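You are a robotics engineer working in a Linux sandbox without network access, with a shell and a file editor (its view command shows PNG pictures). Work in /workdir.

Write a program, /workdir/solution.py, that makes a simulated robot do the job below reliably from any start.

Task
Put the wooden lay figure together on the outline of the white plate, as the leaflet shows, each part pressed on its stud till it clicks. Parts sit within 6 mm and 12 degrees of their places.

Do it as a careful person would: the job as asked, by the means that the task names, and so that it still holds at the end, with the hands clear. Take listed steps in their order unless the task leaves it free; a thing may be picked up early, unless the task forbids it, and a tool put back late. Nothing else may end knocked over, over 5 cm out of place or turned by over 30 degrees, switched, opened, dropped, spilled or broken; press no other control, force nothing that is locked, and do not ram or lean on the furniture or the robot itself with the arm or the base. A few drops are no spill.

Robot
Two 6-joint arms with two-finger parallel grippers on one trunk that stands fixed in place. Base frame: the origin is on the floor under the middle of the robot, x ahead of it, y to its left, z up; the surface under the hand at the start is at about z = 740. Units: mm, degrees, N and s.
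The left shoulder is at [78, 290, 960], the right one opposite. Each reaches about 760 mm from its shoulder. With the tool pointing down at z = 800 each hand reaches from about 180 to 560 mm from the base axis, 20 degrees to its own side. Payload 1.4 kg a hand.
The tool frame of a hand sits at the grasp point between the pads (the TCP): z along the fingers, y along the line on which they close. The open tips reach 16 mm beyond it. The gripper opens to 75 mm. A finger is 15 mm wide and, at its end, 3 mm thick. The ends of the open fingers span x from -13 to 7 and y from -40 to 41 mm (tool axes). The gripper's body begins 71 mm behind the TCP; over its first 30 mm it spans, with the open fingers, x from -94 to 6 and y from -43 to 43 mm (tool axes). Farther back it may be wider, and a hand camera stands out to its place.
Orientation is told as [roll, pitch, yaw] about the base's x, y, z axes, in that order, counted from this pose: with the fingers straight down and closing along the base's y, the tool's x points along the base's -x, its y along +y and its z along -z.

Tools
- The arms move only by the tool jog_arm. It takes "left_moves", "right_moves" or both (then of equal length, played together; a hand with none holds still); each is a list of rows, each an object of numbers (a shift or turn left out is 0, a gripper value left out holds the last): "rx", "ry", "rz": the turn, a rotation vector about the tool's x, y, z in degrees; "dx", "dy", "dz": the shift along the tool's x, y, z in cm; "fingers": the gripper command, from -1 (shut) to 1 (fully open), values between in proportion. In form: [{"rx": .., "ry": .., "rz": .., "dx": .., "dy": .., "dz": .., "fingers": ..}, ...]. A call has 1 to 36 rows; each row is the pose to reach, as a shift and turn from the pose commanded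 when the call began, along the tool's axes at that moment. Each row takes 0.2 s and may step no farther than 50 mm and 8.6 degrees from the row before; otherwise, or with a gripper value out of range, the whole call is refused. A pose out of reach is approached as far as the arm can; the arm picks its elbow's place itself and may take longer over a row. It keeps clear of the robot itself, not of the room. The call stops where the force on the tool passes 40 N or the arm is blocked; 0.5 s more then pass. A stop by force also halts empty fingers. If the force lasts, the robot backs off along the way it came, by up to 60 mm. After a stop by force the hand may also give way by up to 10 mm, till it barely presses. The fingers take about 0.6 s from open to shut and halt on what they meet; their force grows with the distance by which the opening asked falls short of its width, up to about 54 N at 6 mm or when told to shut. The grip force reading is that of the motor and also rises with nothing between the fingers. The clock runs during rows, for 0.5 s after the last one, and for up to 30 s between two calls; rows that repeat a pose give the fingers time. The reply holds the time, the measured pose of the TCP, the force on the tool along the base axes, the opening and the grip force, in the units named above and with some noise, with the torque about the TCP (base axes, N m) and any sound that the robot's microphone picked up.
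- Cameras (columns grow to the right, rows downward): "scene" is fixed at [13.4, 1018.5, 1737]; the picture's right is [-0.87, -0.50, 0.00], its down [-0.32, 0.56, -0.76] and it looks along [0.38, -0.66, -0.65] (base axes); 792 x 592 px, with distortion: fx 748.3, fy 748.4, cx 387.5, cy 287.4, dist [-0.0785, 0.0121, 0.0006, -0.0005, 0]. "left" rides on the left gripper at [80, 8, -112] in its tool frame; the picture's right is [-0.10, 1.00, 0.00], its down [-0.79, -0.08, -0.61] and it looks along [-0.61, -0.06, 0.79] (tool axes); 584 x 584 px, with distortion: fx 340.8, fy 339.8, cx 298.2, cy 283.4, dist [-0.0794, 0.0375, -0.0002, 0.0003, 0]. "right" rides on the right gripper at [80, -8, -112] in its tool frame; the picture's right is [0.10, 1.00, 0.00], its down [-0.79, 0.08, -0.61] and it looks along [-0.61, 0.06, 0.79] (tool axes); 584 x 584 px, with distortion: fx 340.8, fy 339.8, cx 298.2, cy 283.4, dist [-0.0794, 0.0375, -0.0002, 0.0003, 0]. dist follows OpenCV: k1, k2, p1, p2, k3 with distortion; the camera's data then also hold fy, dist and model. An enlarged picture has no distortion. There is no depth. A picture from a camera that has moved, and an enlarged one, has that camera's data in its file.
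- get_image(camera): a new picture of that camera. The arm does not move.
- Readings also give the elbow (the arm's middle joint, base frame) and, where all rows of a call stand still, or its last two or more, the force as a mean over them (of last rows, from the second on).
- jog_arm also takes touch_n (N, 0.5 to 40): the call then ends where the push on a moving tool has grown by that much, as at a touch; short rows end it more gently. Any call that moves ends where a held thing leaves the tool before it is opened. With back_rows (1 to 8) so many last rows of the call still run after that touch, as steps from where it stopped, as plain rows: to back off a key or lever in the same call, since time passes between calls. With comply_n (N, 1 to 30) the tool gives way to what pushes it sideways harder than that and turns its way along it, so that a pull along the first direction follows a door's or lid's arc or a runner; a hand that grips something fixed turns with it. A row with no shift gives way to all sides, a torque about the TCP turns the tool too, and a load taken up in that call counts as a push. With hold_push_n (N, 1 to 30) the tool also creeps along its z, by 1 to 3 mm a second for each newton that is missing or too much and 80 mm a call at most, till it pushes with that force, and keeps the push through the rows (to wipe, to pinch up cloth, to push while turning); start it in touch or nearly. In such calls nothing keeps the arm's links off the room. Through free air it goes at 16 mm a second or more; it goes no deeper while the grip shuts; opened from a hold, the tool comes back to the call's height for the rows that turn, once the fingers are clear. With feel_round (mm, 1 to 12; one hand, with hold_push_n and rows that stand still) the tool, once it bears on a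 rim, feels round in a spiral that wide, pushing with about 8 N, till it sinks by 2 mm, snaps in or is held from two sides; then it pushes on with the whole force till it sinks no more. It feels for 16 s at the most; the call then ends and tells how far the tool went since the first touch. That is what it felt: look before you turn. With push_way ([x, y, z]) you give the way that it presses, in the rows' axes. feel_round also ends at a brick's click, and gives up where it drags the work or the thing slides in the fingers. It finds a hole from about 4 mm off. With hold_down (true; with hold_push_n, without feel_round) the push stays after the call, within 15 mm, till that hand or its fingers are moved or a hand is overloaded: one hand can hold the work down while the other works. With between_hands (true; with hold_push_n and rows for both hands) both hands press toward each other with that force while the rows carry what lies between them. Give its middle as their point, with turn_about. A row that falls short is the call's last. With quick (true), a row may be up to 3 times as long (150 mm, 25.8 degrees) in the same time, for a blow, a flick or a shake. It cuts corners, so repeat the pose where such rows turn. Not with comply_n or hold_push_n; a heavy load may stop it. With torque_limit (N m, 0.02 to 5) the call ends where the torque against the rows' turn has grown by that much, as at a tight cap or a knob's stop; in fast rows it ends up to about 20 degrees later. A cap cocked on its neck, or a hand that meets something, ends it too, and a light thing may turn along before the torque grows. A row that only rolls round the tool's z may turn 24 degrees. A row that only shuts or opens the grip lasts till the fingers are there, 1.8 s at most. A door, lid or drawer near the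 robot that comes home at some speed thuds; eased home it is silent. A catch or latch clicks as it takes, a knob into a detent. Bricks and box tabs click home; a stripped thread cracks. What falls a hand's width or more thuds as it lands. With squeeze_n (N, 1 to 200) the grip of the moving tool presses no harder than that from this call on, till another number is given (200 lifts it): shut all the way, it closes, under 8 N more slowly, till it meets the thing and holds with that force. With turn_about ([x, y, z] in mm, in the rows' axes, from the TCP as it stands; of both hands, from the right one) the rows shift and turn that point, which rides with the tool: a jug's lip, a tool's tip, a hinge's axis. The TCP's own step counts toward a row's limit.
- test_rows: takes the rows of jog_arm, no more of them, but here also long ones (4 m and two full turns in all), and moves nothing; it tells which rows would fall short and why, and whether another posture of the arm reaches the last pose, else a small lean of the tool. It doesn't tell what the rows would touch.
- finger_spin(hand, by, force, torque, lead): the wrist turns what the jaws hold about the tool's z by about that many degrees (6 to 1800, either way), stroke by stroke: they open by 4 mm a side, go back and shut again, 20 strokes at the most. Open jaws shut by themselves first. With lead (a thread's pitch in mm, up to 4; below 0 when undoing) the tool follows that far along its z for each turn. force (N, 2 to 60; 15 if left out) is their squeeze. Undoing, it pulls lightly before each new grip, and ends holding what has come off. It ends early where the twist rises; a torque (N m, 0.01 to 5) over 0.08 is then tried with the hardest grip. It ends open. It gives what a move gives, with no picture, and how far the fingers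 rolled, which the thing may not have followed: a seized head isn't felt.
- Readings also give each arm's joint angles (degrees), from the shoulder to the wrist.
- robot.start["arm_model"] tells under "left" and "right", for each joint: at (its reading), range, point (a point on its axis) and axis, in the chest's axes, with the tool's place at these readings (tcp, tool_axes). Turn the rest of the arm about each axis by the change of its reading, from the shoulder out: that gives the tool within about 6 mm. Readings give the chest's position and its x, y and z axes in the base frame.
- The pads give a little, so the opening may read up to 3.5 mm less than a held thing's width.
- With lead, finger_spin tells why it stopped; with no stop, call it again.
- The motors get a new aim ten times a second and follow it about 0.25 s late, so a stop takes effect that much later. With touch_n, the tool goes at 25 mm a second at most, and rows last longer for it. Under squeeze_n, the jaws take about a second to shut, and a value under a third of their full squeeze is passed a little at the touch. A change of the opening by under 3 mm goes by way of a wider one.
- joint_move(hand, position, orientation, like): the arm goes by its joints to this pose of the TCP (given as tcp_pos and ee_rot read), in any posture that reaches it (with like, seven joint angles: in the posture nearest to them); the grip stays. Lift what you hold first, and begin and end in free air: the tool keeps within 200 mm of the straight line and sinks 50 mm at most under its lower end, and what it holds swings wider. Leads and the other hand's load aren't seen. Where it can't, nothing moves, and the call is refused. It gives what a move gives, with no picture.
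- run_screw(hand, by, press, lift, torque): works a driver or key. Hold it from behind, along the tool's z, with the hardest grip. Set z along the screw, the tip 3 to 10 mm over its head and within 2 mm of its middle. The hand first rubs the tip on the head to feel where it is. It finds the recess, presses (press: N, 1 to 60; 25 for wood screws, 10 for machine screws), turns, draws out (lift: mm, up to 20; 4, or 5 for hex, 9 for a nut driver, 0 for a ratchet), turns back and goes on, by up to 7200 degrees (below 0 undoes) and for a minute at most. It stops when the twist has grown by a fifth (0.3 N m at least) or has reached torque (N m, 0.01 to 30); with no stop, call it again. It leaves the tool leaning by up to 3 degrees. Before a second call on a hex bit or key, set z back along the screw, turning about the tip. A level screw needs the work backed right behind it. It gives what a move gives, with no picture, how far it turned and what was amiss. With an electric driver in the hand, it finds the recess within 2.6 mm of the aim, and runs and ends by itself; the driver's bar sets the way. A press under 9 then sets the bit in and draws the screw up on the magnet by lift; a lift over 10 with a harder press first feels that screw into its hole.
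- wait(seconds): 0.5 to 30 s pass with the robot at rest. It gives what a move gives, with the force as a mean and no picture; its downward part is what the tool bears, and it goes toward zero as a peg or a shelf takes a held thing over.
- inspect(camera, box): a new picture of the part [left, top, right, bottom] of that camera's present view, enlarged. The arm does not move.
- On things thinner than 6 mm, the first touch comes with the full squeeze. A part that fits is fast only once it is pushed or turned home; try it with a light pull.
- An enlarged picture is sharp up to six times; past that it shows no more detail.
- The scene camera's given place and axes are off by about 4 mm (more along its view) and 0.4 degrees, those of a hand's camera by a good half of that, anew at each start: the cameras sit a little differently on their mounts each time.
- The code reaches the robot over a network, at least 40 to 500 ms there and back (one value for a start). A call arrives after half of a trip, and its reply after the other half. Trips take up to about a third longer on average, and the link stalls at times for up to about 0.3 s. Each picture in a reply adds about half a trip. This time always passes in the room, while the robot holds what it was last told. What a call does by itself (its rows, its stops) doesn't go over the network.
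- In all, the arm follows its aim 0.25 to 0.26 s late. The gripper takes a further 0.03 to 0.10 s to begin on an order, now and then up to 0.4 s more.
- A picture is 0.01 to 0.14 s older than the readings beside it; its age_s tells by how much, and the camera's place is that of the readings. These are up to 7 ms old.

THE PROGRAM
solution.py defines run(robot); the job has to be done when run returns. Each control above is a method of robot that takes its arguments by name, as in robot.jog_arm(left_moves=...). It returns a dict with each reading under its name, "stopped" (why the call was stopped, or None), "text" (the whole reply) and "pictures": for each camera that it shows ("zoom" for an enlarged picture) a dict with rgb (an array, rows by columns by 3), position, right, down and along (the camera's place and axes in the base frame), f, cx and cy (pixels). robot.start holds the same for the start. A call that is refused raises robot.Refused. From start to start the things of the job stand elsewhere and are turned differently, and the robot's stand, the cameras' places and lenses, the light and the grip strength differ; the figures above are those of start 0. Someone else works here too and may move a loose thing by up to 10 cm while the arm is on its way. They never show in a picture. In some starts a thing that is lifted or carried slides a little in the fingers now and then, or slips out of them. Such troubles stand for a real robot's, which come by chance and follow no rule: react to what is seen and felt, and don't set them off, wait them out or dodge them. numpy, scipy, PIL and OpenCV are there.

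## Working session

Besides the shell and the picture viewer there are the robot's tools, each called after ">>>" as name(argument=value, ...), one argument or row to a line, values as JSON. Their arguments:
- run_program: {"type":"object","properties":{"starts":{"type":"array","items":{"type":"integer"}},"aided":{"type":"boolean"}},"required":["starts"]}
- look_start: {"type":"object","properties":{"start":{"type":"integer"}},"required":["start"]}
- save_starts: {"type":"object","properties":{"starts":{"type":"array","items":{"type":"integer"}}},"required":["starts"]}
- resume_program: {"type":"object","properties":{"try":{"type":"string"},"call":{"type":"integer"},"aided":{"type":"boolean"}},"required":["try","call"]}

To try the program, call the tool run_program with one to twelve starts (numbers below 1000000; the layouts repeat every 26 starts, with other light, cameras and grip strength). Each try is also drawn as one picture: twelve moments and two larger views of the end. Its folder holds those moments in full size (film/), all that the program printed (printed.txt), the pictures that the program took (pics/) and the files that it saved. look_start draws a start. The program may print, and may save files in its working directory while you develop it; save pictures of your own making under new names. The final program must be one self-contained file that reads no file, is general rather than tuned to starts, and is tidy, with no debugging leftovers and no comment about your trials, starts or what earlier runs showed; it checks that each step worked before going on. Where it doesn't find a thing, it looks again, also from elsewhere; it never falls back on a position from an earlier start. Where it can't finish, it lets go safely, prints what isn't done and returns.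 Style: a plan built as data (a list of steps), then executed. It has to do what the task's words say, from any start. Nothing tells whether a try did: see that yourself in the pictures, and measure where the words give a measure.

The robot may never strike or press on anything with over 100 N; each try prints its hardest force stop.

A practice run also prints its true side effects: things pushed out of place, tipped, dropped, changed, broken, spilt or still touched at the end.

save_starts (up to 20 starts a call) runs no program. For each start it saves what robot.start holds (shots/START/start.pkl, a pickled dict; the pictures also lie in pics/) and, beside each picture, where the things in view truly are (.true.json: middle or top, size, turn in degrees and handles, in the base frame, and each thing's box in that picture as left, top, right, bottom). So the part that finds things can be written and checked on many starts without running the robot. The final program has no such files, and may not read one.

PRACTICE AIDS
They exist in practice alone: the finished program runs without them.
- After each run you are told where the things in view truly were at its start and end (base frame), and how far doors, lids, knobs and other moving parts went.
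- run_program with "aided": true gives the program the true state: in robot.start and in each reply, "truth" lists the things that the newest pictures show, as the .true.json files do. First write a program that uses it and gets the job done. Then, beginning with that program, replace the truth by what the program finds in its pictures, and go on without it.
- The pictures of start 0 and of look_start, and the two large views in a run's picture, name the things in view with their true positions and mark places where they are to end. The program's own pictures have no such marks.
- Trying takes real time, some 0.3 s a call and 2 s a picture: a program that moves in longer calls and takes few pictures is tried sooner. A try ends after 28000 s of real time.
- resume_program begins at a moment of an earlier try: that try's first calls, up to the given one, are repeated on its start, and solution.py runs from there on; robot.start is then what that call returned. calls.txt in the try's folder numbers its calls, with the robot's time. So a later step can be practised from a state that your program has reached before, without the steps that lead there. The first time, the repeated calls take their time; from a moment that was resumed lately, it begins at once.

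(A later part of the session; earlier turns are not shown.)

View /workdir/runs/003_start0/film.png

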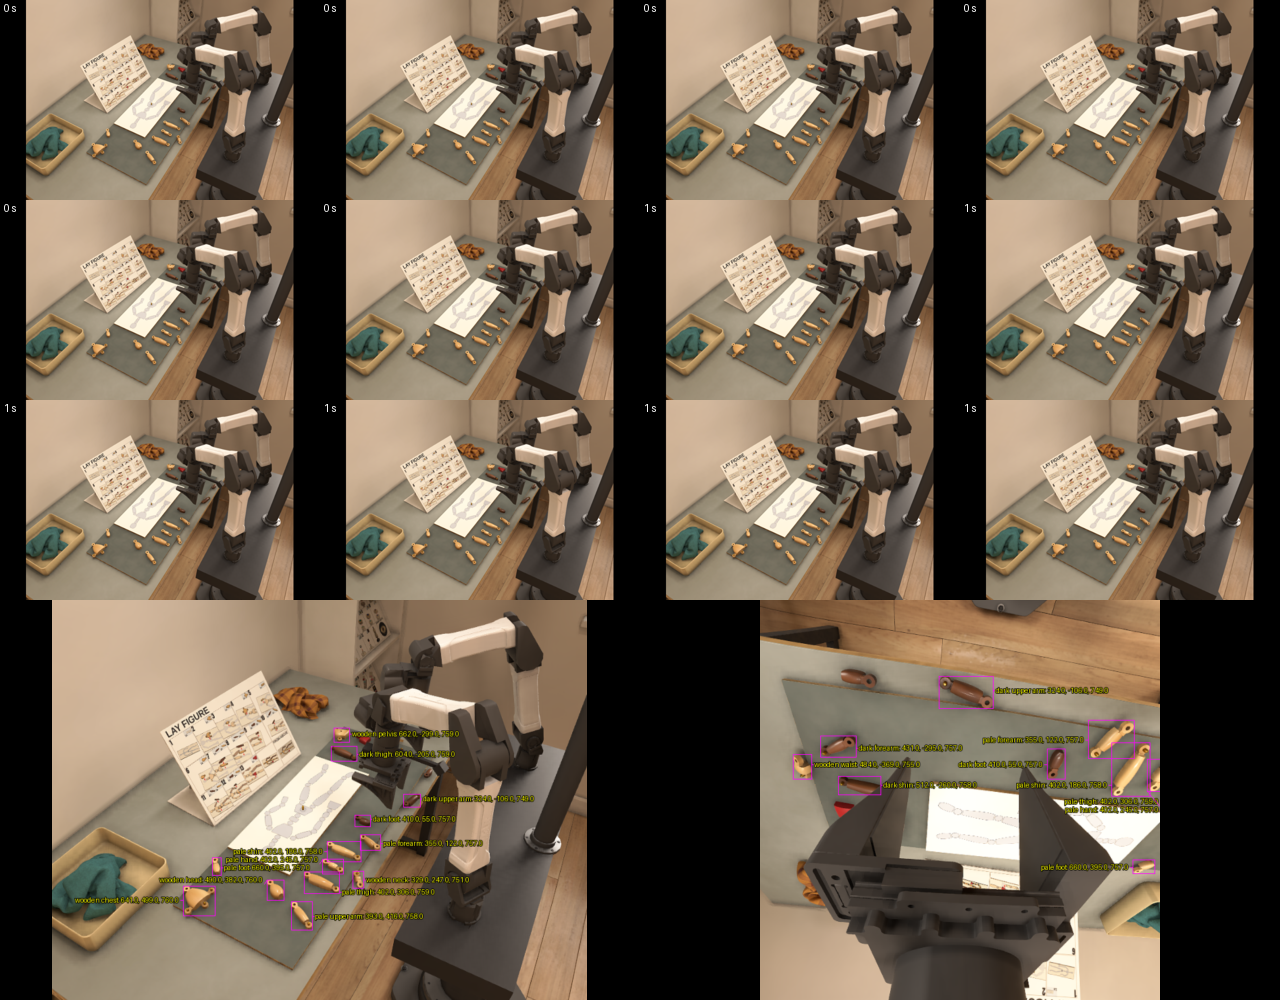

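View /workdir/tmp/m0.png

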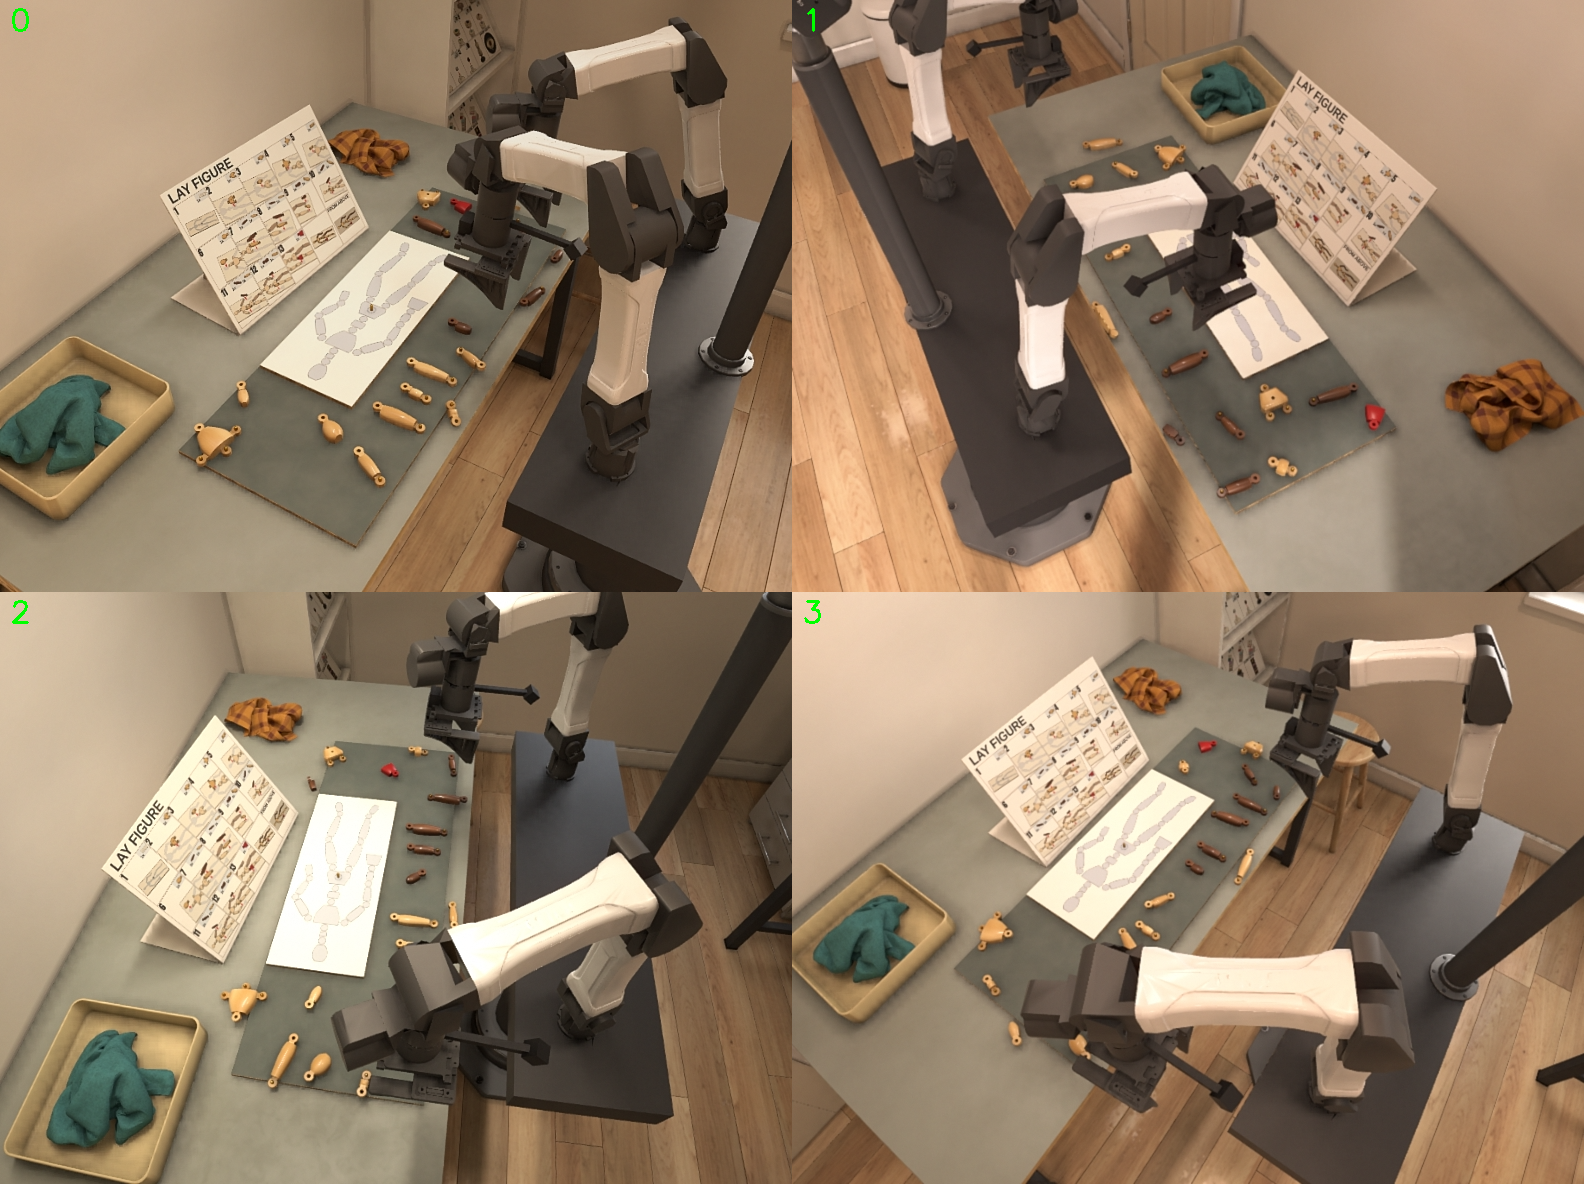

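View /workdir/runs/003_start0/pics/001_zoom.png

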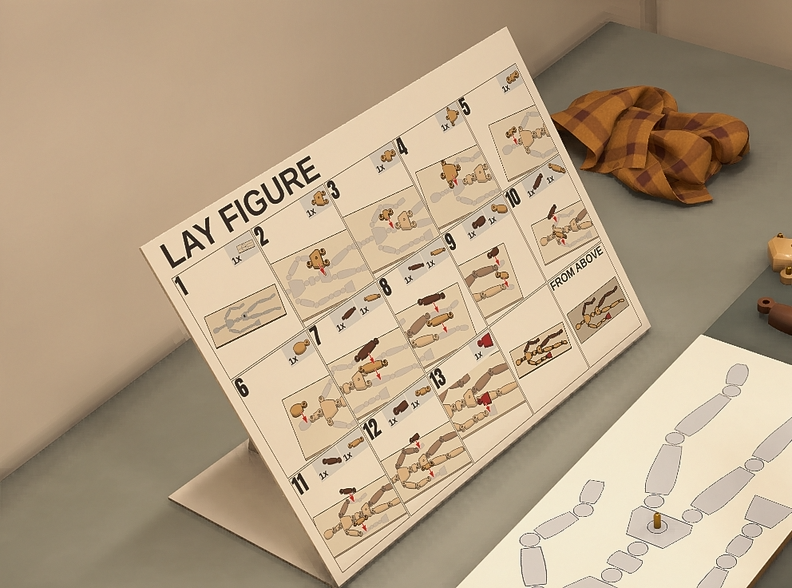

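View /workdir/runs/003_start0/pics/006_zoom.png

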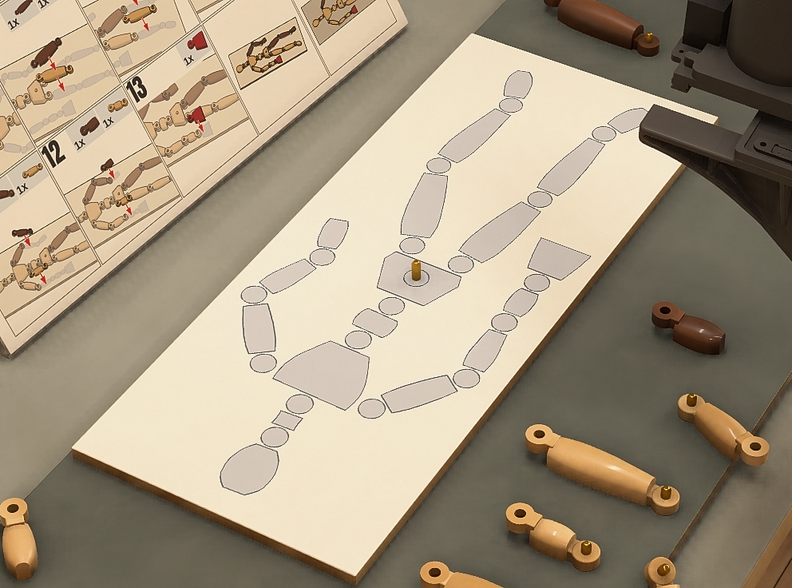

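View /workdir/runs/003_start0/pics/007_zoom.png

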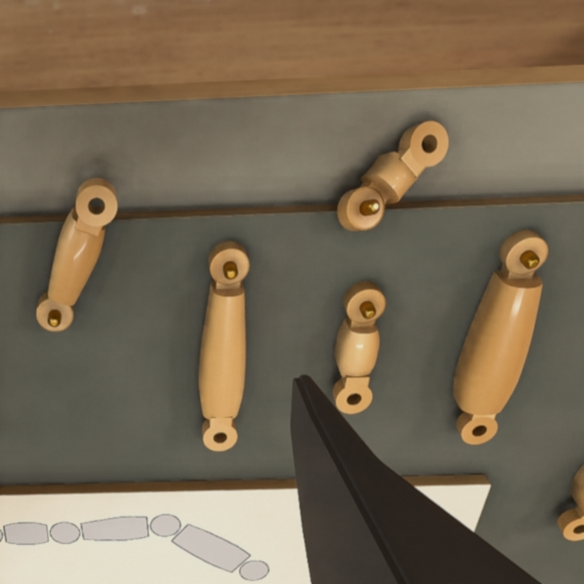

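View /workdir/tmp/m1.png

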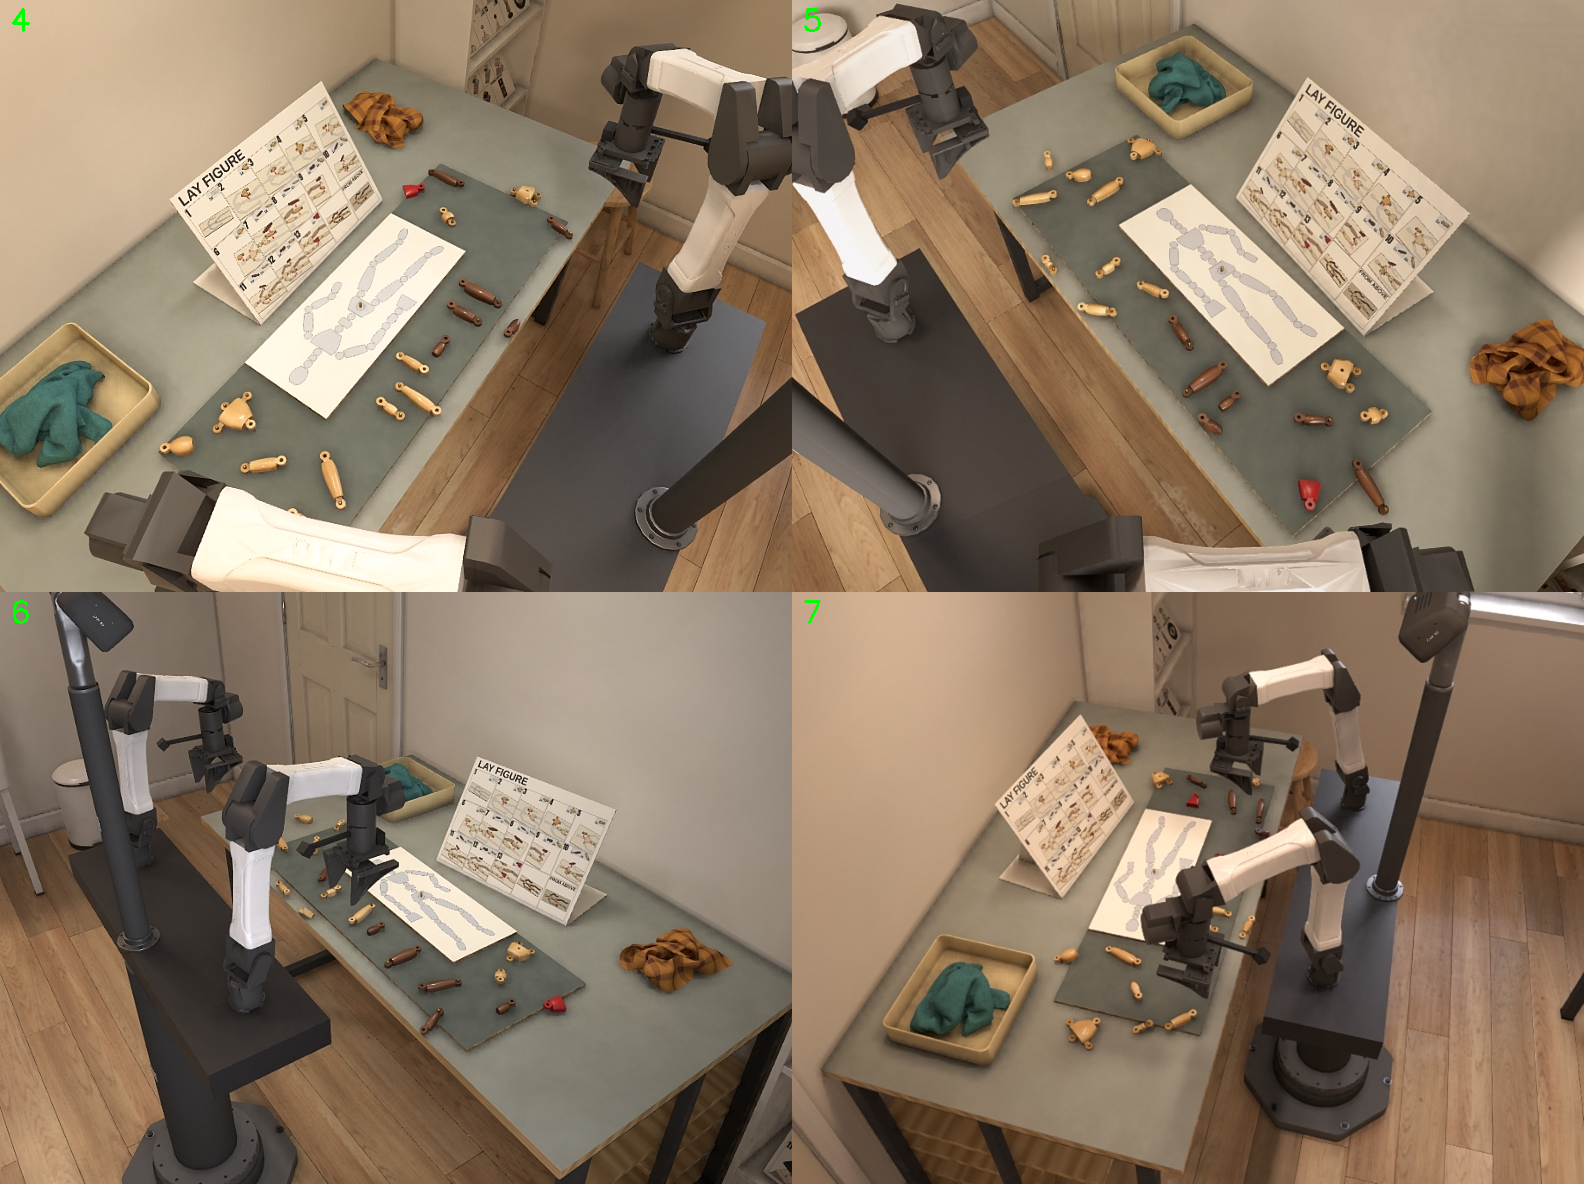

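View /workdir/tmp/m2.png

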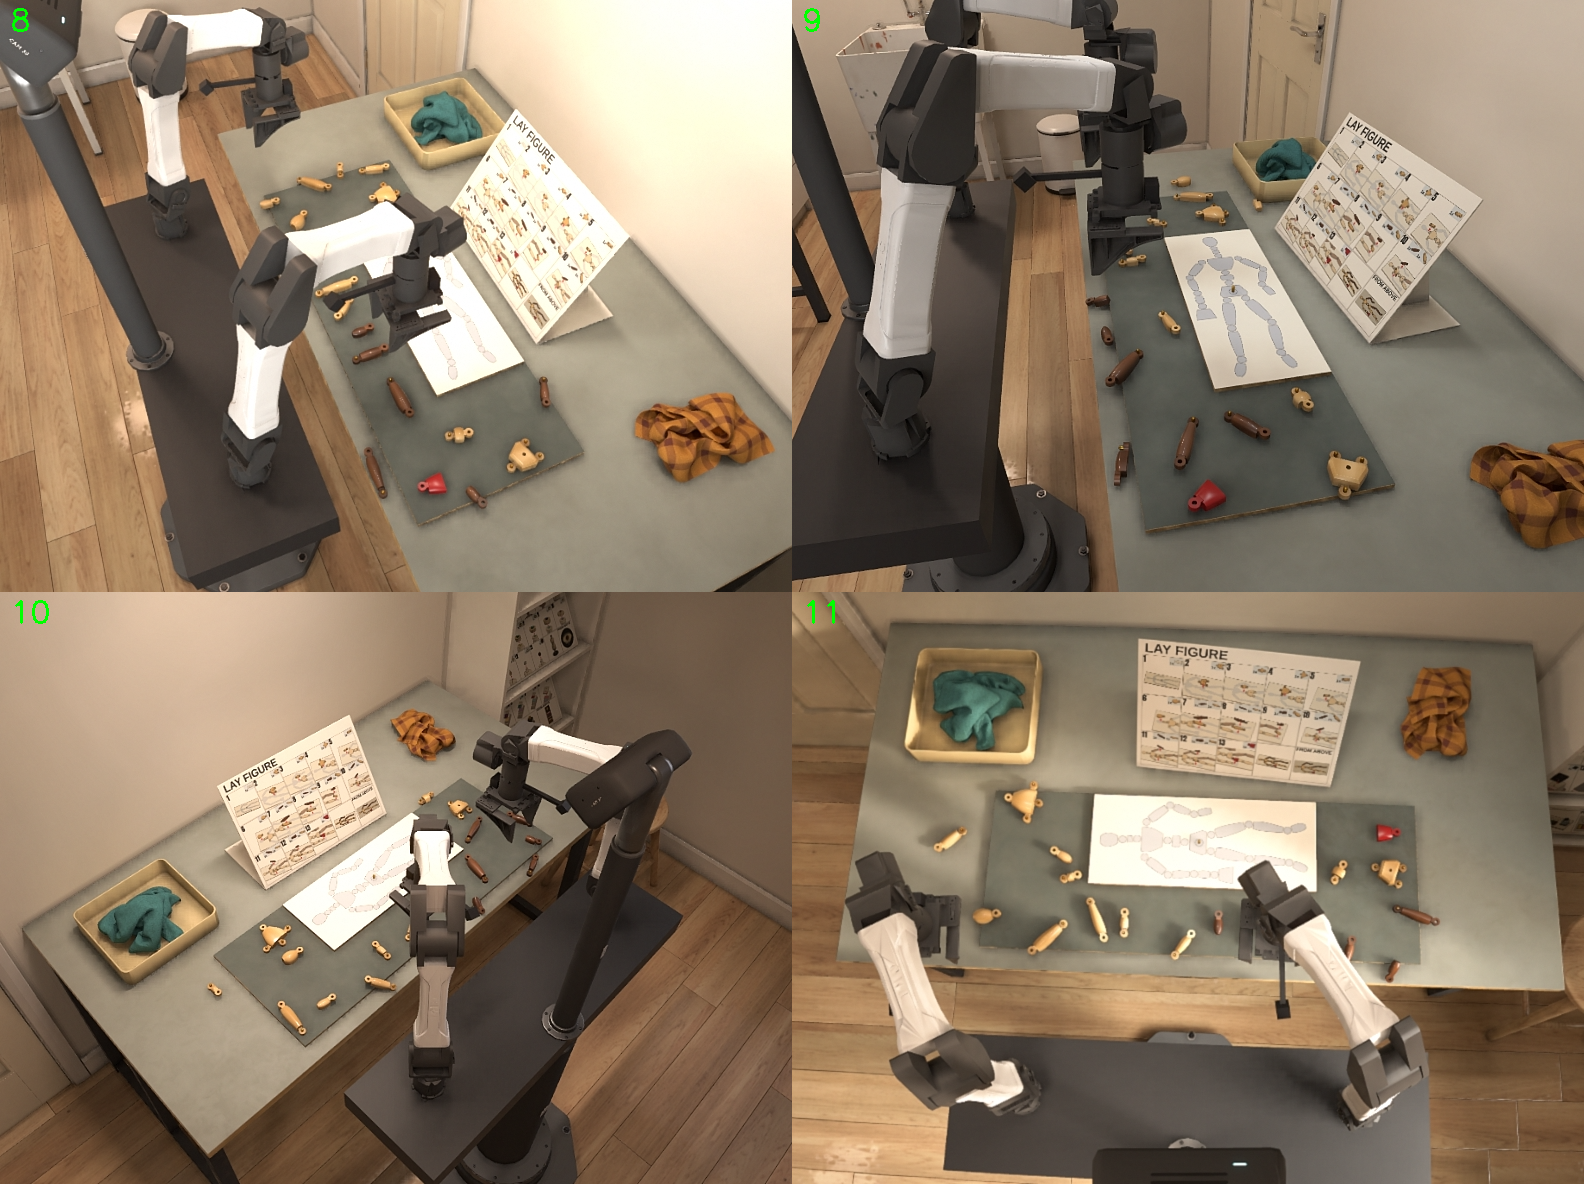

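```bash
cd /workdir; python3 -c "
import json
for s in range(13):
    seen={}
    for c in ['scene','left','right']:
        for t in json.load(open(f'shots/{s}/pics/000_{c}.true.json'))['things']: seen[t['name']]=t
    print(s,len(seen),'; '.join(f\"{n.replace('wooden ','').replace('pale ','p').replace('dark ','d').replace('upper arm','ua')} {t['centre'][0]:.0f},{t['centre'][1]:.0f},{t['centre'][2]:.0f}\"+(f\" T{t['tilt']}\" if t['tilt'] else '') for n,t in seen.items()))
"
```

```text
0 16 pelvis 662,-299,759; waist 484,-369,755 T31; chest 641,499,760; neck 329,247,751 T30; head 490,382,760; pthigh 402,306,759; pshin 402,186,758; pfoot 660,395,757; pua 393,416,758; pforearm 355,122,757; phand 402,245,757; dthigh 604,-205,759; dshin 512,-260,758; dfoot 410,55,757; dua 324,-106,749; dforearm 431,-295,757
1 16 pelvis 456,-409,759; waist 404,-529,758; chest 591,270,760; neck 289,281,757 T24; head 366,279,760; pthigh 468,391,750; pshin 258,-96,748 T154; pfoot 276,119,749 T91; pua 473,271,758; pforearm 392,185,757; phand 352,45,757; dthigh 352,-266,759; dshin 564,-453,758; dfoot 360,-145,757; dua 318,-523,758; dforearm 362,-418,757
2 16 pelvis 626,-394,759; waist 402,-438,758; chest 652,309,757 T8; neck 398,422,757; head 483,408,760; pthigh 544,404,759; pshin 352,86,758; pfoot 518,281,757; pua 352,265,758; pforearm 273,55,748; phand 352,145,757; dthigh 352,-166,759; dshin 312,-274,758; dfoot 361,-27,757; dua 352,-105,758; dforearm 308,-396,757
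3 16 pelvis 595,-421,757 T12; waist 712,-249,758; chest 766,380,760; neck 684,470,757; head 459,462,760; pthigh 508,245,759; pshin 420,-67,749; pfoot 582,512,748; pua 518,362,758; pforearm 524,121,757; phand 502,195,757; dthigh 519,-165,759; dshin 502,-234,758; dfoot 510,5,757; dua 502,-55,758; dforearm 554,-324,757
4 16 pelvis 460,-576,756 T12; waist 567,-408,758; chest 612,210,760; neck 407,282,757; head 657,313,760; pthigh 406,203,759; pshin 374,1,758; pfoot 466,325,757; pua 516,250,758; pforearm 423,-54,757; phand 402,45,757; dthigh 402,-266,759; dshin 638,-515,758; dfoot 310,-233,748; dua 402,-205,758; dforearm 348,-525,757
5 16 pelvis 652,-205,759; waist 640,-300,758; chest 706,485,760; neck 364,330,748; head 544,502,760; pthigh 564,423,759; pshin 430,501,758; pfoot 518,595,748; pua 381,177,755 T19; pforearm 492,148,757; phand 452,245,757; dthigh 452,-66,759; dshin 544,-382,755 T7; dfoot 405,-137,757; dua 476,36,758; dforearm 551,-241,757
6 16 pelvis 674,-403,759; waist 587,-442,758; chest 662,210,760; neck 650,324,757; head 592,432,751; pthigh 464,332,759; pshin 466,-76,758; pfoot 362,15,750 T131; pua 536,263,758; pforearm 367,143,748; phand 452,45,757; dthigh 452,-266,759; dshin 461,-388,758; dfoot 460,-145,757; dua 483,127,758; dforearm 381,-463,754 T20
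7 16 pelvis 629,-390,759; waist 350,-452,758; chest 537,495,751; neck 416,454,751 T28; head 651,317,754 T19; pthigh 518,284,759; pshin 352,86,758; pfoot 458,373,757; pua 341,421,758; pforearm 258,111,748; phand 352,145,757; dthigh 396,-342,759; dshin 311,-322,758; dfoot 312,-26,757; dua 352,-105,758; dforearm 519,-407,757
8 16 pelvis 517,-426,759; waist 433,-337,758; chest 562,310,760; neck 496,441,757; head 345,313,760; pthigh 419,421,759; pshin 352,86,758; pfoot 297,398,757; pua 577,412,758; pforearm 345,25,757; phand 352,145,757; dthigh 365,-220,759; dshin 263,-341,749; dfoot 360,-45,757; dua 352,-105,758; dforearm 628,-323,757
9 16 pelvis 620,-386,759; waist 609,-243,758; chest 612,360,760; neck 478,344,757; head 575,563,751; pthigh 587,456,759; pshin 375,263,758; pfoot 736,400,749 T91; pua 337,364,757 T22; pforearm 442,-19,757; phand 402,195,757; dthigh 350,-119,759; dshin 419,-289,758; dfoot 329,-26,748; dua 511,-275,758; dforearm 324,-301,748 T89
10 16 pelvis 598,-402,759; waist 692,-369,754 T27; chest 620,253,760; neck 600,446,748; head 540,256,760; pthigh 412,368,759; pshin 402,-17,758; pfoot 389,284,757; pua 338,161,757 T15; pforearm 327,-35,749 T1; phand 402,95,757; dthigh 412,-266,759; dshin 511,-368,758; dfoot 330,-180,751 T30; dua 447,-492,758; dforearm 319,-389,748
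11 16 pelvis 532,-395,759; waist 525,-292,758; chest 657,375,760; neck 494,262,757; head 406,426,760; pthigh 366,298,759; pshin 406,201,758; pfoot 540,285,757; pua 568,526,749; pforearm 362,24,757; phand 402,145,757; dthigh 402,-166,759; dshin 441,-450,758; dfoot 410,-45,757; dua 402,-105,758; dforearm 358,-309,757
12 16 pelvis 634,-350,759; waist 292,-418,758; chest 615,307,760; neck 371,17,757; head 406,311,760; pthigh 499,274,759; pshin 276,72,749; pfoot 526,484,748; pua 409,486,749; pforearm 268,-264,748; phand 352,145,757; dthigh 352,-166,759; dshin 352,-284,758; dfoot 360,-45,757; dua 352,-105,758; dforearm 443,-380,757
```

```bash
cd /workdir; cat > solution.py <<'E'
import numpy as np, cv2, time, os, sys, pickle
def run(robot):
    print(os.getcwd(), os.listdir('.'), sys.version, os.cpu_count())
    print([m for m in dir(robot) if not m.startswith('_')])
    out=[]
    for y in (70,160,250):
        for x in (440,560):
            t=time.time()
            r=robot.inspect(camera='scene', box=[x,y,x+132,y+99])
            z=r['pictures']['zoom']; out.append(z)
            print(time.time()-t, r['text'], z['f'],z['cx'],z['cy'])
    pickle.dump(out,open('leaf.pkl','wb'))
    t=time.time()
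    r=robot.jog_arm(left_moves=[{'dz':1.0},{'dz':2.0},{'dz':3.0}])
    print(time.time()-t, r['text'], r.keys(), r['pictures'].keys())
    t=time.time()
    r=robot.wait(seconds=1)
    print(time.time()-t, r['text'], r.keys())
    t=time.time()
    r=robot.get_image(camera='left')
    print(time.time()-t, r['text'], r.keys())
    t=time.time()
    r=robot.test_rows(left_moves=[{'dx':-50.0,'dz':20}])
    print(time.time()-t, r['text'], r.keys())
    t=time.time()
    r=robot.joint_move(hand='left',position=[500,300,900],orientation=[0,-30,0])
    print(time.time()-t, r['text'], r.keys())
    r=robot.get_image(camera='left')
    r=robot.get_image(camera='scene')
E
```

```text
(no output)
```

>>> run_program(
  starts=[5],
  aided=true,
)

```text
start 5: the program ran to its end; ended at 9 s after 13 calls; force stops 0; side effects: none; picture: runs/004_start5/film.png
truly, at the start (base frame, mm): wooden pelvis middle [652.0, -205.0, 759.0], turned -66.0 degrees; wooden waist middle [640.0, -300.0, 758.0], turned 158.0 degrees; wooden chest middle [706.0, 485.0, 760.0], turned -157.0 degrees; wooden neck middle [364.0, 330.0, 748.0], turned 86.0 degrees; wooden head middle [544.0, 502.0, 760.0], turned 149.0 degrees; pale thigh middle [564.0, 423.0, 759.0], turned -166.0 degrees; pale shin middle [430.0, 501.0, 758.0], turned 158.0 degrees; pale foot middle [518.0, 595.0, 748.0], turned -95.0 degrees; pale upper arm middle [381.0, 177.0, 755.0], turned -17.0 degrees; pale forearm middle [492.0, 148.0, 757.0], turned 109.0 degrees; pale hand middle [452.0, 245.0, 757.0], turned -180.0 degrees; dark thigh middle [452.0, -66.0, 759.0], turned 162.0 degrees; dark shin middle [544.0, -382.0, 755.0], turned -93.0 degrees; dark foot middle [405.0, -137.0, 757.0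], turned -89.0 degrees; dark upper arm middle [476.0, 36.0, 758.0], turned -136.0 degrees; dark forearm middle [551.0, -241.0, 757.0], turned -22.0 degrees
truly, at the end (base frame, mm): wooden pelvis middle [652.0, -205.0, 759.0], turned -66.0 degrees; wooden waist middle [640.0, -300.0, 758.0], turned 158.0 degrees; wooden chest middle [706.0, 485.0, 760.0], turned -157.0 degrees; wooden neck middle [364.0, 330.0, 748.0], turned 86.0 degrees; wooden head middle [544.0, 502.0, 760.0], turned 149.0 degrees; pale thigh middle [564.0, 423.0, 759.0], turned -166.0 degrees; pale shin middle [430.0, 501.0, 758.0], turned 158.0 degrees; pale foot middle [518.0, 595.0, 748.0], turned -95.0 degrees; pale upper arm middle [381.0, 177.0, 755.0], turned -17.0 degrees; pale forearm middle [492.0, 148.0, 757.0], turned 109.0 degrees; pale hand middle [452.0, 245.0, 757.0], turned -180.0 degrees; dark thigh middle [452.0, -66.0, 759.0], turned 162.0 degrees; dark shin middle [544.0, -382.0, 755.0], turned -93.0 degrees; dark foot middle [405.0, -137.0, 757.0], turned -89.0 degrees; dark upper arm middle [476.0, 36.0, 758.0], turned -136.0 degrees; dark forearm middle [551.0, -241.0, 757.0], turned -22.0 degrees
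[0.8, 0.2, 0.3]
left_mean force: [0.74, 0.44, 0.54]
left_wrist_torque: [-0.01, 0.0, -0.01]
left_width: 75.1
left_grasp_force: 0.0
left_joint angles: [-34.2, 4.5, 0.0, 100.9, 74.7, 90.3, -33.9]
left_elbow: [96.6, 323.8, 1221.4]
right_tcp_pos: [262.9, -458.4, 964.1]
right_ee_rot: [-0.3, 0.2, -0.3]
right_wrist_force: [-0.1, 0.7, -0.4]
right_mean force: [0.01, -0.05, 0.18]
right_wrist_torque: [-0.01, 0.01, 0.02]
right_width: 75.0
right_grasp_force: 0.0
right_joint angles: [-32.5, 4.7, 0.0, 103.3, 71.9, 90.4, -32.2]
right_elbow: [96.3, -323.1, 1220.7]
chest position: [-0.1, 0.2, 960.0]
chest axes: [[1.0, 0.0, 0.0], [0.0, 1.0, 0.0], [0.0, 0.0, 1.0]] dict_keys(['stopped', 'text', 't', 'left_tcp_pos', 'left_ee_rot', 'left_wrist_force', 'left_mean force', 'left_wrist_torque', 'left_width', 'left_grasp_force', 'left_joint angles', 'left_elbow', 'right_tcp_pos', 'right_ee_rot', 'right_wrist_force', 'right_mean force', 'right_wrist_torque', 'right_width', 'right_grasp_force', 'right_joint angles', 'right_elbow', 'chest position', 'chest axes', 'truth', 'pictures'])
2.19134259223938 taken dict_keys(['stopped', 'text', 'taken', 'truth', 'pictures'])
0.70035719871521 left hand would fall short: row 1 (row 1: joint 4 at its end (1 is at the shoulder); short by 281.0 mm and 0.0 degrees; no clear posture reaches the last pose from here) dict_keys(['stopped', 'text', 'left hand would fall short', 'truth', 'pictures'])
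1.827272653579712 t: 7.7
left_tcp_pos: [498.4, 300.6, 899.7]
left_ee_rot: [0.0, -30.0, -0.2]
left_wrist_force: [-1.8, 0.6, -0.4]
left_wrist_torque: [0.0, 0.01, -0.01]
left_width: 75.1
left_grasp_force: 0.0
left_joint angles: [-0.1, 21.3, 0.0, 100.0, 28.7, 89.8, -0.3]
left_elbow: [174.5, 303.3, 1205.4]
right_tcp_pos: [262.7, -458.6, 964.1]
right_ee_rot: [-0.3, 0.2, -0.4]
right_wrist_force: [0.3, -0.2, -0.2]
right_wrist_torque: [-0.01, -0.03, 0.02]
right_width: 75.0
right_grasp_force: 0.0
right_joint angles: [-32.5, 4.7, 0.0, 103.3, 71.9, 90.4, -32.2]
right_elbow: [96.3, -323.1, 1220.7]
chest position: [-0.1, 0.2, 960.0]
chest axes: [[1.0, -0.0001, 0.0], [0.0001, 1.0, 0.0], [0.0, 0.0, 1.0]] dict_keys(['stopped', 'text', 't', 'left_tcp_pos', 'left_ee_rot', 'left_wrist_force', 'left_wrist_torque', 'left_width', 'left_grasp_force', 'left_joint angles', 'left_elbow', 'right_tcp_pos', 'right_ee_rot', 'right_wrist_force', 'right_wrist_torque', 'right_width', 'right_grasp_force', 'right_joint angles', 'right_elbow', 'chest position', 'chest axes', 'truth', 'pictures'])
```

```bash
cd /workdir; ls runs/004_start5 runs/004_start5/pics; head -c 5000 runs/004_start5/printed.txt; cat runs/004_start5/calls.txt; python3 -c "
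import cv2,numpy as np
a=[cv2.imread(f'runs/004_start5/pics/00{i}_zoom.png') for i in range(1,7)]
print([x.shape for x in a])
import json
Z=[json.load(open(f'runs/004_start5/pics/00{i}_zoom.json')) for i in range(1,7)]
print(Z)
W=np.zeros((2000,1800,3),np.uint8)
cx0,cy0=Z[0]['cx'],Z[0]['cy']
for im,z in zip(a,Z):
    ox=int(round(cx0-z['cx']));oy=int(round(cy0-z['cy']))
    ox+=50;oy+=50
    W[oy:oy+im.shape[0],ox:ox+im.shape[1]]=im
cv2.imwrite('tmp/leaf.png',W)
"
```

```text
runs/004_start5:
calls.txt
film
film.png
leaf.pkl
pics
printed.txt
solution.py

runs/004_start5/pics:
000_left.json
000_left.png
000_right.json
000_right.png
000_scene.json
000_scene.png
001_zoom.json
001_zoom.png
002_zoom.json
002_zoom.png
003_zoom.json
003_zoom.png
004_zoom.json
004_zoom.png
005_zoom.json
005_zoom.png
006_zoom.json
006_zoom.png
010_left.json
010_left.png
013_left.json
013_left.png
014_scene.json
014_scene.png
/workdir/runs/004_start5 ['.link', 'solution.py', 'printed.txt', 'pics'] 3.13.15 (main, Aug  5 2026, 12:25:43) [GCC 15.3.0] 2
['Refused', 'start']
1.619825839996338 5.73 times; it has an f, cx and cy of its own 3506.4 -293.7 1268.8
1.497934103012085 5.61 times; it has an f, cx and cy of its own 3432.5 -974.1 1258.4
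1.6280696392059326 5.85 times; it has an f, cx and cy of its own 3580.4 -303.9 753.9
1.5367026329040527 5.73 times; it has an f, cx and cy of its own 3506.0 -995.5 749.7
1.5674290657043457 5.89 times; it has an f, cx and cy of its own 3602.6 -306.4 221.9
1.4105710983276367 5.77 times; it has an f, cx and cy of its own 3528.6 -1001.4 222.9
1.4328367710113525 t: 3.9
left_tcp_pos: [257.8, 465.4, 976.5]
left_ee_rot: [0.3, 0.2, 0.3]
left_wrist_force: [0.3, 1.1, 1.0]
left_wrist_torque: [-0.02, 0.01, 0.01]
left_width: 75.1
left_grasp_force: 0.0
left_joint angles: [-34.2, 4.5, 0.0, 100.7, 74.8, 90.3, -33.9]
left_elbow: [96.6, 323.8, 1221.4]
right_tcp_pos: [262.9, -458.4, 964.1]
right_ee_rot: [-0.3, 0.2, -0.3]
right_wrist_force: [1.0, 0.5, -0.3]
right_wrist_torque: [-0.02, 0.01, 0.0]
right_width: 75.0
right_grasp_force: 0.2
right_joint angles: [-32.5, 4.7, 0.0, 103.3, 71.9, 90.4, -32.2]
right_elbow: [96.3, -323.1, 1220.7]
left joints allow a turn about the tool's z of: [80.0, -160.0]
chest position: [-0.1, 0.2, 960.0]
chest axes: [[1.0, 0.0, 0.0], [0.0, 1.0, 0.0], [0.0, 0.0, 1.0]] dict_keys(['stopped', 'text', 't', 'left_tcp_pos', 'left_ee_rot', 'left_wrist_force', 'left_wrist_torque', 'left_width', 'left_grasp_force', 'left_joint angles', 'left_elbow', 'right_tcp_pos', 'right_ee_rot', 'right_wrist_force', 'right_wrist_torque', 'right_width', 'right_grasp_force', 'right_joint angles', 'right_elbow', "left joints allow a turn about the tool's z of", 'chest position', 'chest axes', 'truth', 'pictures']) dict_keys([])
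1.4577064514160156 t: 5.7
left_tcp_pos: [257.2, 465.1, 975.5]
left_ee_rot: [0.2, 0.3, 0.3]
left_wrist_force: [0.8, 0.2, 0.3]
left_mean force: [0.74, 0.44, 0.54]
left_wrist_torque: [-0.01, 0.0, -0.01]
left_width: 75.1
left_grasp_force: 0.0
left_joint angles: [-34.2, 4.5, 0.0, 100.9, 74.7, 90.3, -33.9]
left_elbow: [96.6, 323.8, 1221.4]
right_tcp_pos: [262.9, -458.4, 964.1]
right_ee_rot: [-0.3, 0.2, -0.3]
right_wrist_force: [-0.1, 0.7, -0.4]
right_mean force: [0.01, -0.05, 0.18]
right_wrist_torque: [-0.01, 0.01, 0.02]
right_width: 75.0
right_grasp_force: 0.0
right_joint angles: [-32.5, 4.7, 0.0, 103.3, 71.9, 90.4, -32.2]
right_elbow: [96.3, -323.1, 1220.7]
chest position: [-0.1, 0.2, 960.0]
chest axes: [[1.0, 0.0, 0.0], [0.0, 1.0, 0.0], [0.0, 0.0, 1.0]] dict_keys(['stopped', 'text', 't', 'left_tcp_pos', 'left_ee_rot', 'left_wrist_force', 'left_mean force', 'left_wrist_torque', 'left_width', 'left_grasp_force', 'left_joint angles', 'left_elbow', 'right_tcp_pos', 'right_ee_rot', 'right_wrist_force', 'right_mean force', 'right_wrist_torque', 'right_width', 'right_grasp_force', 'right_joint angles', 'right_elbow', 'chest position', 'chest axes', 'truth', 'pictures'])
2.19134259223938 taken dict_keys(['stopped', 'text', 'taken', 'truth', 'pictures'])
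0.70035719871521 left hand would fall short: row 1 (row 1: joint 4 at its end (1 is at the shoulder); short by 281.0 mm and 0.0 degrees; no clear posture reaches the last pose from here) dict_keys(['stopped', 'text', 'left hand would fall short', 'truth', 'pictures'])
1.827272653579712 t: 7.7
left_tcp_pos: [498.4, 300.6, 899.7]
left_ee_rot: [0.0, -30.0, -0.2]
left_wrist_force: [-1.8, 0.6, -0.4]
left_wrist_torque: [0.0, 0.01, -0.01]
left_width: 75.1
left_grasp_force: 0.0
left_joint angles: [-0.1, 21.3, 0.0, 100.0, 28.7, 89.8, -0.3]
left_elbow: [174.5, 303.3, 1205.4]
right_tcp_pos: [262.7, -458.6, 964.1]
right_ee_rot: [-0.3, 0.2, -0.4]
right_wrist_force: [0.3, -0.2, -0.2]
right_wrist_torque: [-0.01, -0.03, 0.02]
right_width: 75.0
right_grasp_force: 0.0
right_joint angles: [-32.5, 4.7, 0.0, 103.3, 71.9, 90.4, -32.2]
right_elbow: [96.3, -323.1, 1220.7]
chest position: [-0.1, 0.2, 960.0]
chest axes: [[1.0, -0.0001, 0.0], [0.0001, 1.0, 0.0], [0.0, 0.0, 1.0]] dict_keys(['stopped', 'text', 't', 'left_tcp_pos', 'left_ee_rot', 'left_wrist_force', 'left_wrist_torque', 'left_width', 'left_grasp_force', 'left_joint angles', 'left_elbow', 'right_tcp_pos', 'right_ee_rot', 'right_wrist_force', 'right_wrist_torque', 'right_width', 'right_grasp_force', 'right_joint angles', 'right_elbow', 'chest position', 'chest axes', 'truth', 'pictures'])
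1 0.2 s inspect
2 0.6 s inspect
3 1.1 s inspect
4 1.5 s inspect
5 1.9 s inspect
6 2.3 s inspect
7 3.9 s jog_arm
8 5.7 s wait
9 5.9 s get_image
10 6.3 s test_rows
11 7.7 s joint_move
12 8.0 s get_image
13 8.4 s get_image
[(588, 792, 3), (588, 792, 3), (588, 792, 3), (588, 792, 3), (588, 792, 3), (588, 792, 3)]
[{'position': [126.1, -422.5, 1753.5], 'right': [0.7921, -0.6103, 0.0], 'down': [-0.5048, -0.6552, -0.5621], 'along': [0.3431, 0.4453, -0.8271], 'f': 3506.4, 'cx': -293.7, 'cy': 1268.8, 'age_s': 0.108}, {'position': [126.1, -422.5, 1753.5], 'right': [0.7921, -0.6103, 0.0], 'down': [-0.5048, -0.6552, -0.5621], 'along': [0.3431, 0.4453, -0.8271], 'f': 3432.5, 'cx': -974.1, 'cy': 1258.4, 'age_s': 0.052}, {'position': [126.1, -422.5, 1753.5], 'right': [0.7921, -0.6103, 0.0], 'down': [-0.5048, -0.6552, -0.5621], 'along': [0.3431, 0.4453, -0.8271], 'f': 3580.4, 'cx': -303.9, 'cy': 753.9, 'age_s': 0.093}, {'position': [126.1, -422.5, 1753.5], 'right': [0.7921, -0.6103, 0.0], 'down': [-0.5048, -0.6552, -0.5621], 'along': [0.3431, 0.4453, -0.8271], 'f': 3506.0, 'cx': -995.5, 'cy': 749.7, 'age_s': 0.104}, {'position': [126.1, -422.5, 1753.5], 'right': [0.7921, -0.6103, 0.0], 'down': [-0.5048, -0.6552, -0.5621], 'along': [0.3431, 0.4453, -0.8271], 'f': 3602.6, 'cx': -306.4, 'cy': 221.9, 'age_s': 0.049}, {'position': [126.1, -422.5, 1753.5], 'right': [0.7921, -0.6103, 0.0], 'down': [-0.5048, -0.6552, -0.5621], 'along': [0.3431, 0.4453, -0.8271], 'f': 3528.6, 'cx': -1001.4, 'cy': 222.9, 'age_s': 0.07}]
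```

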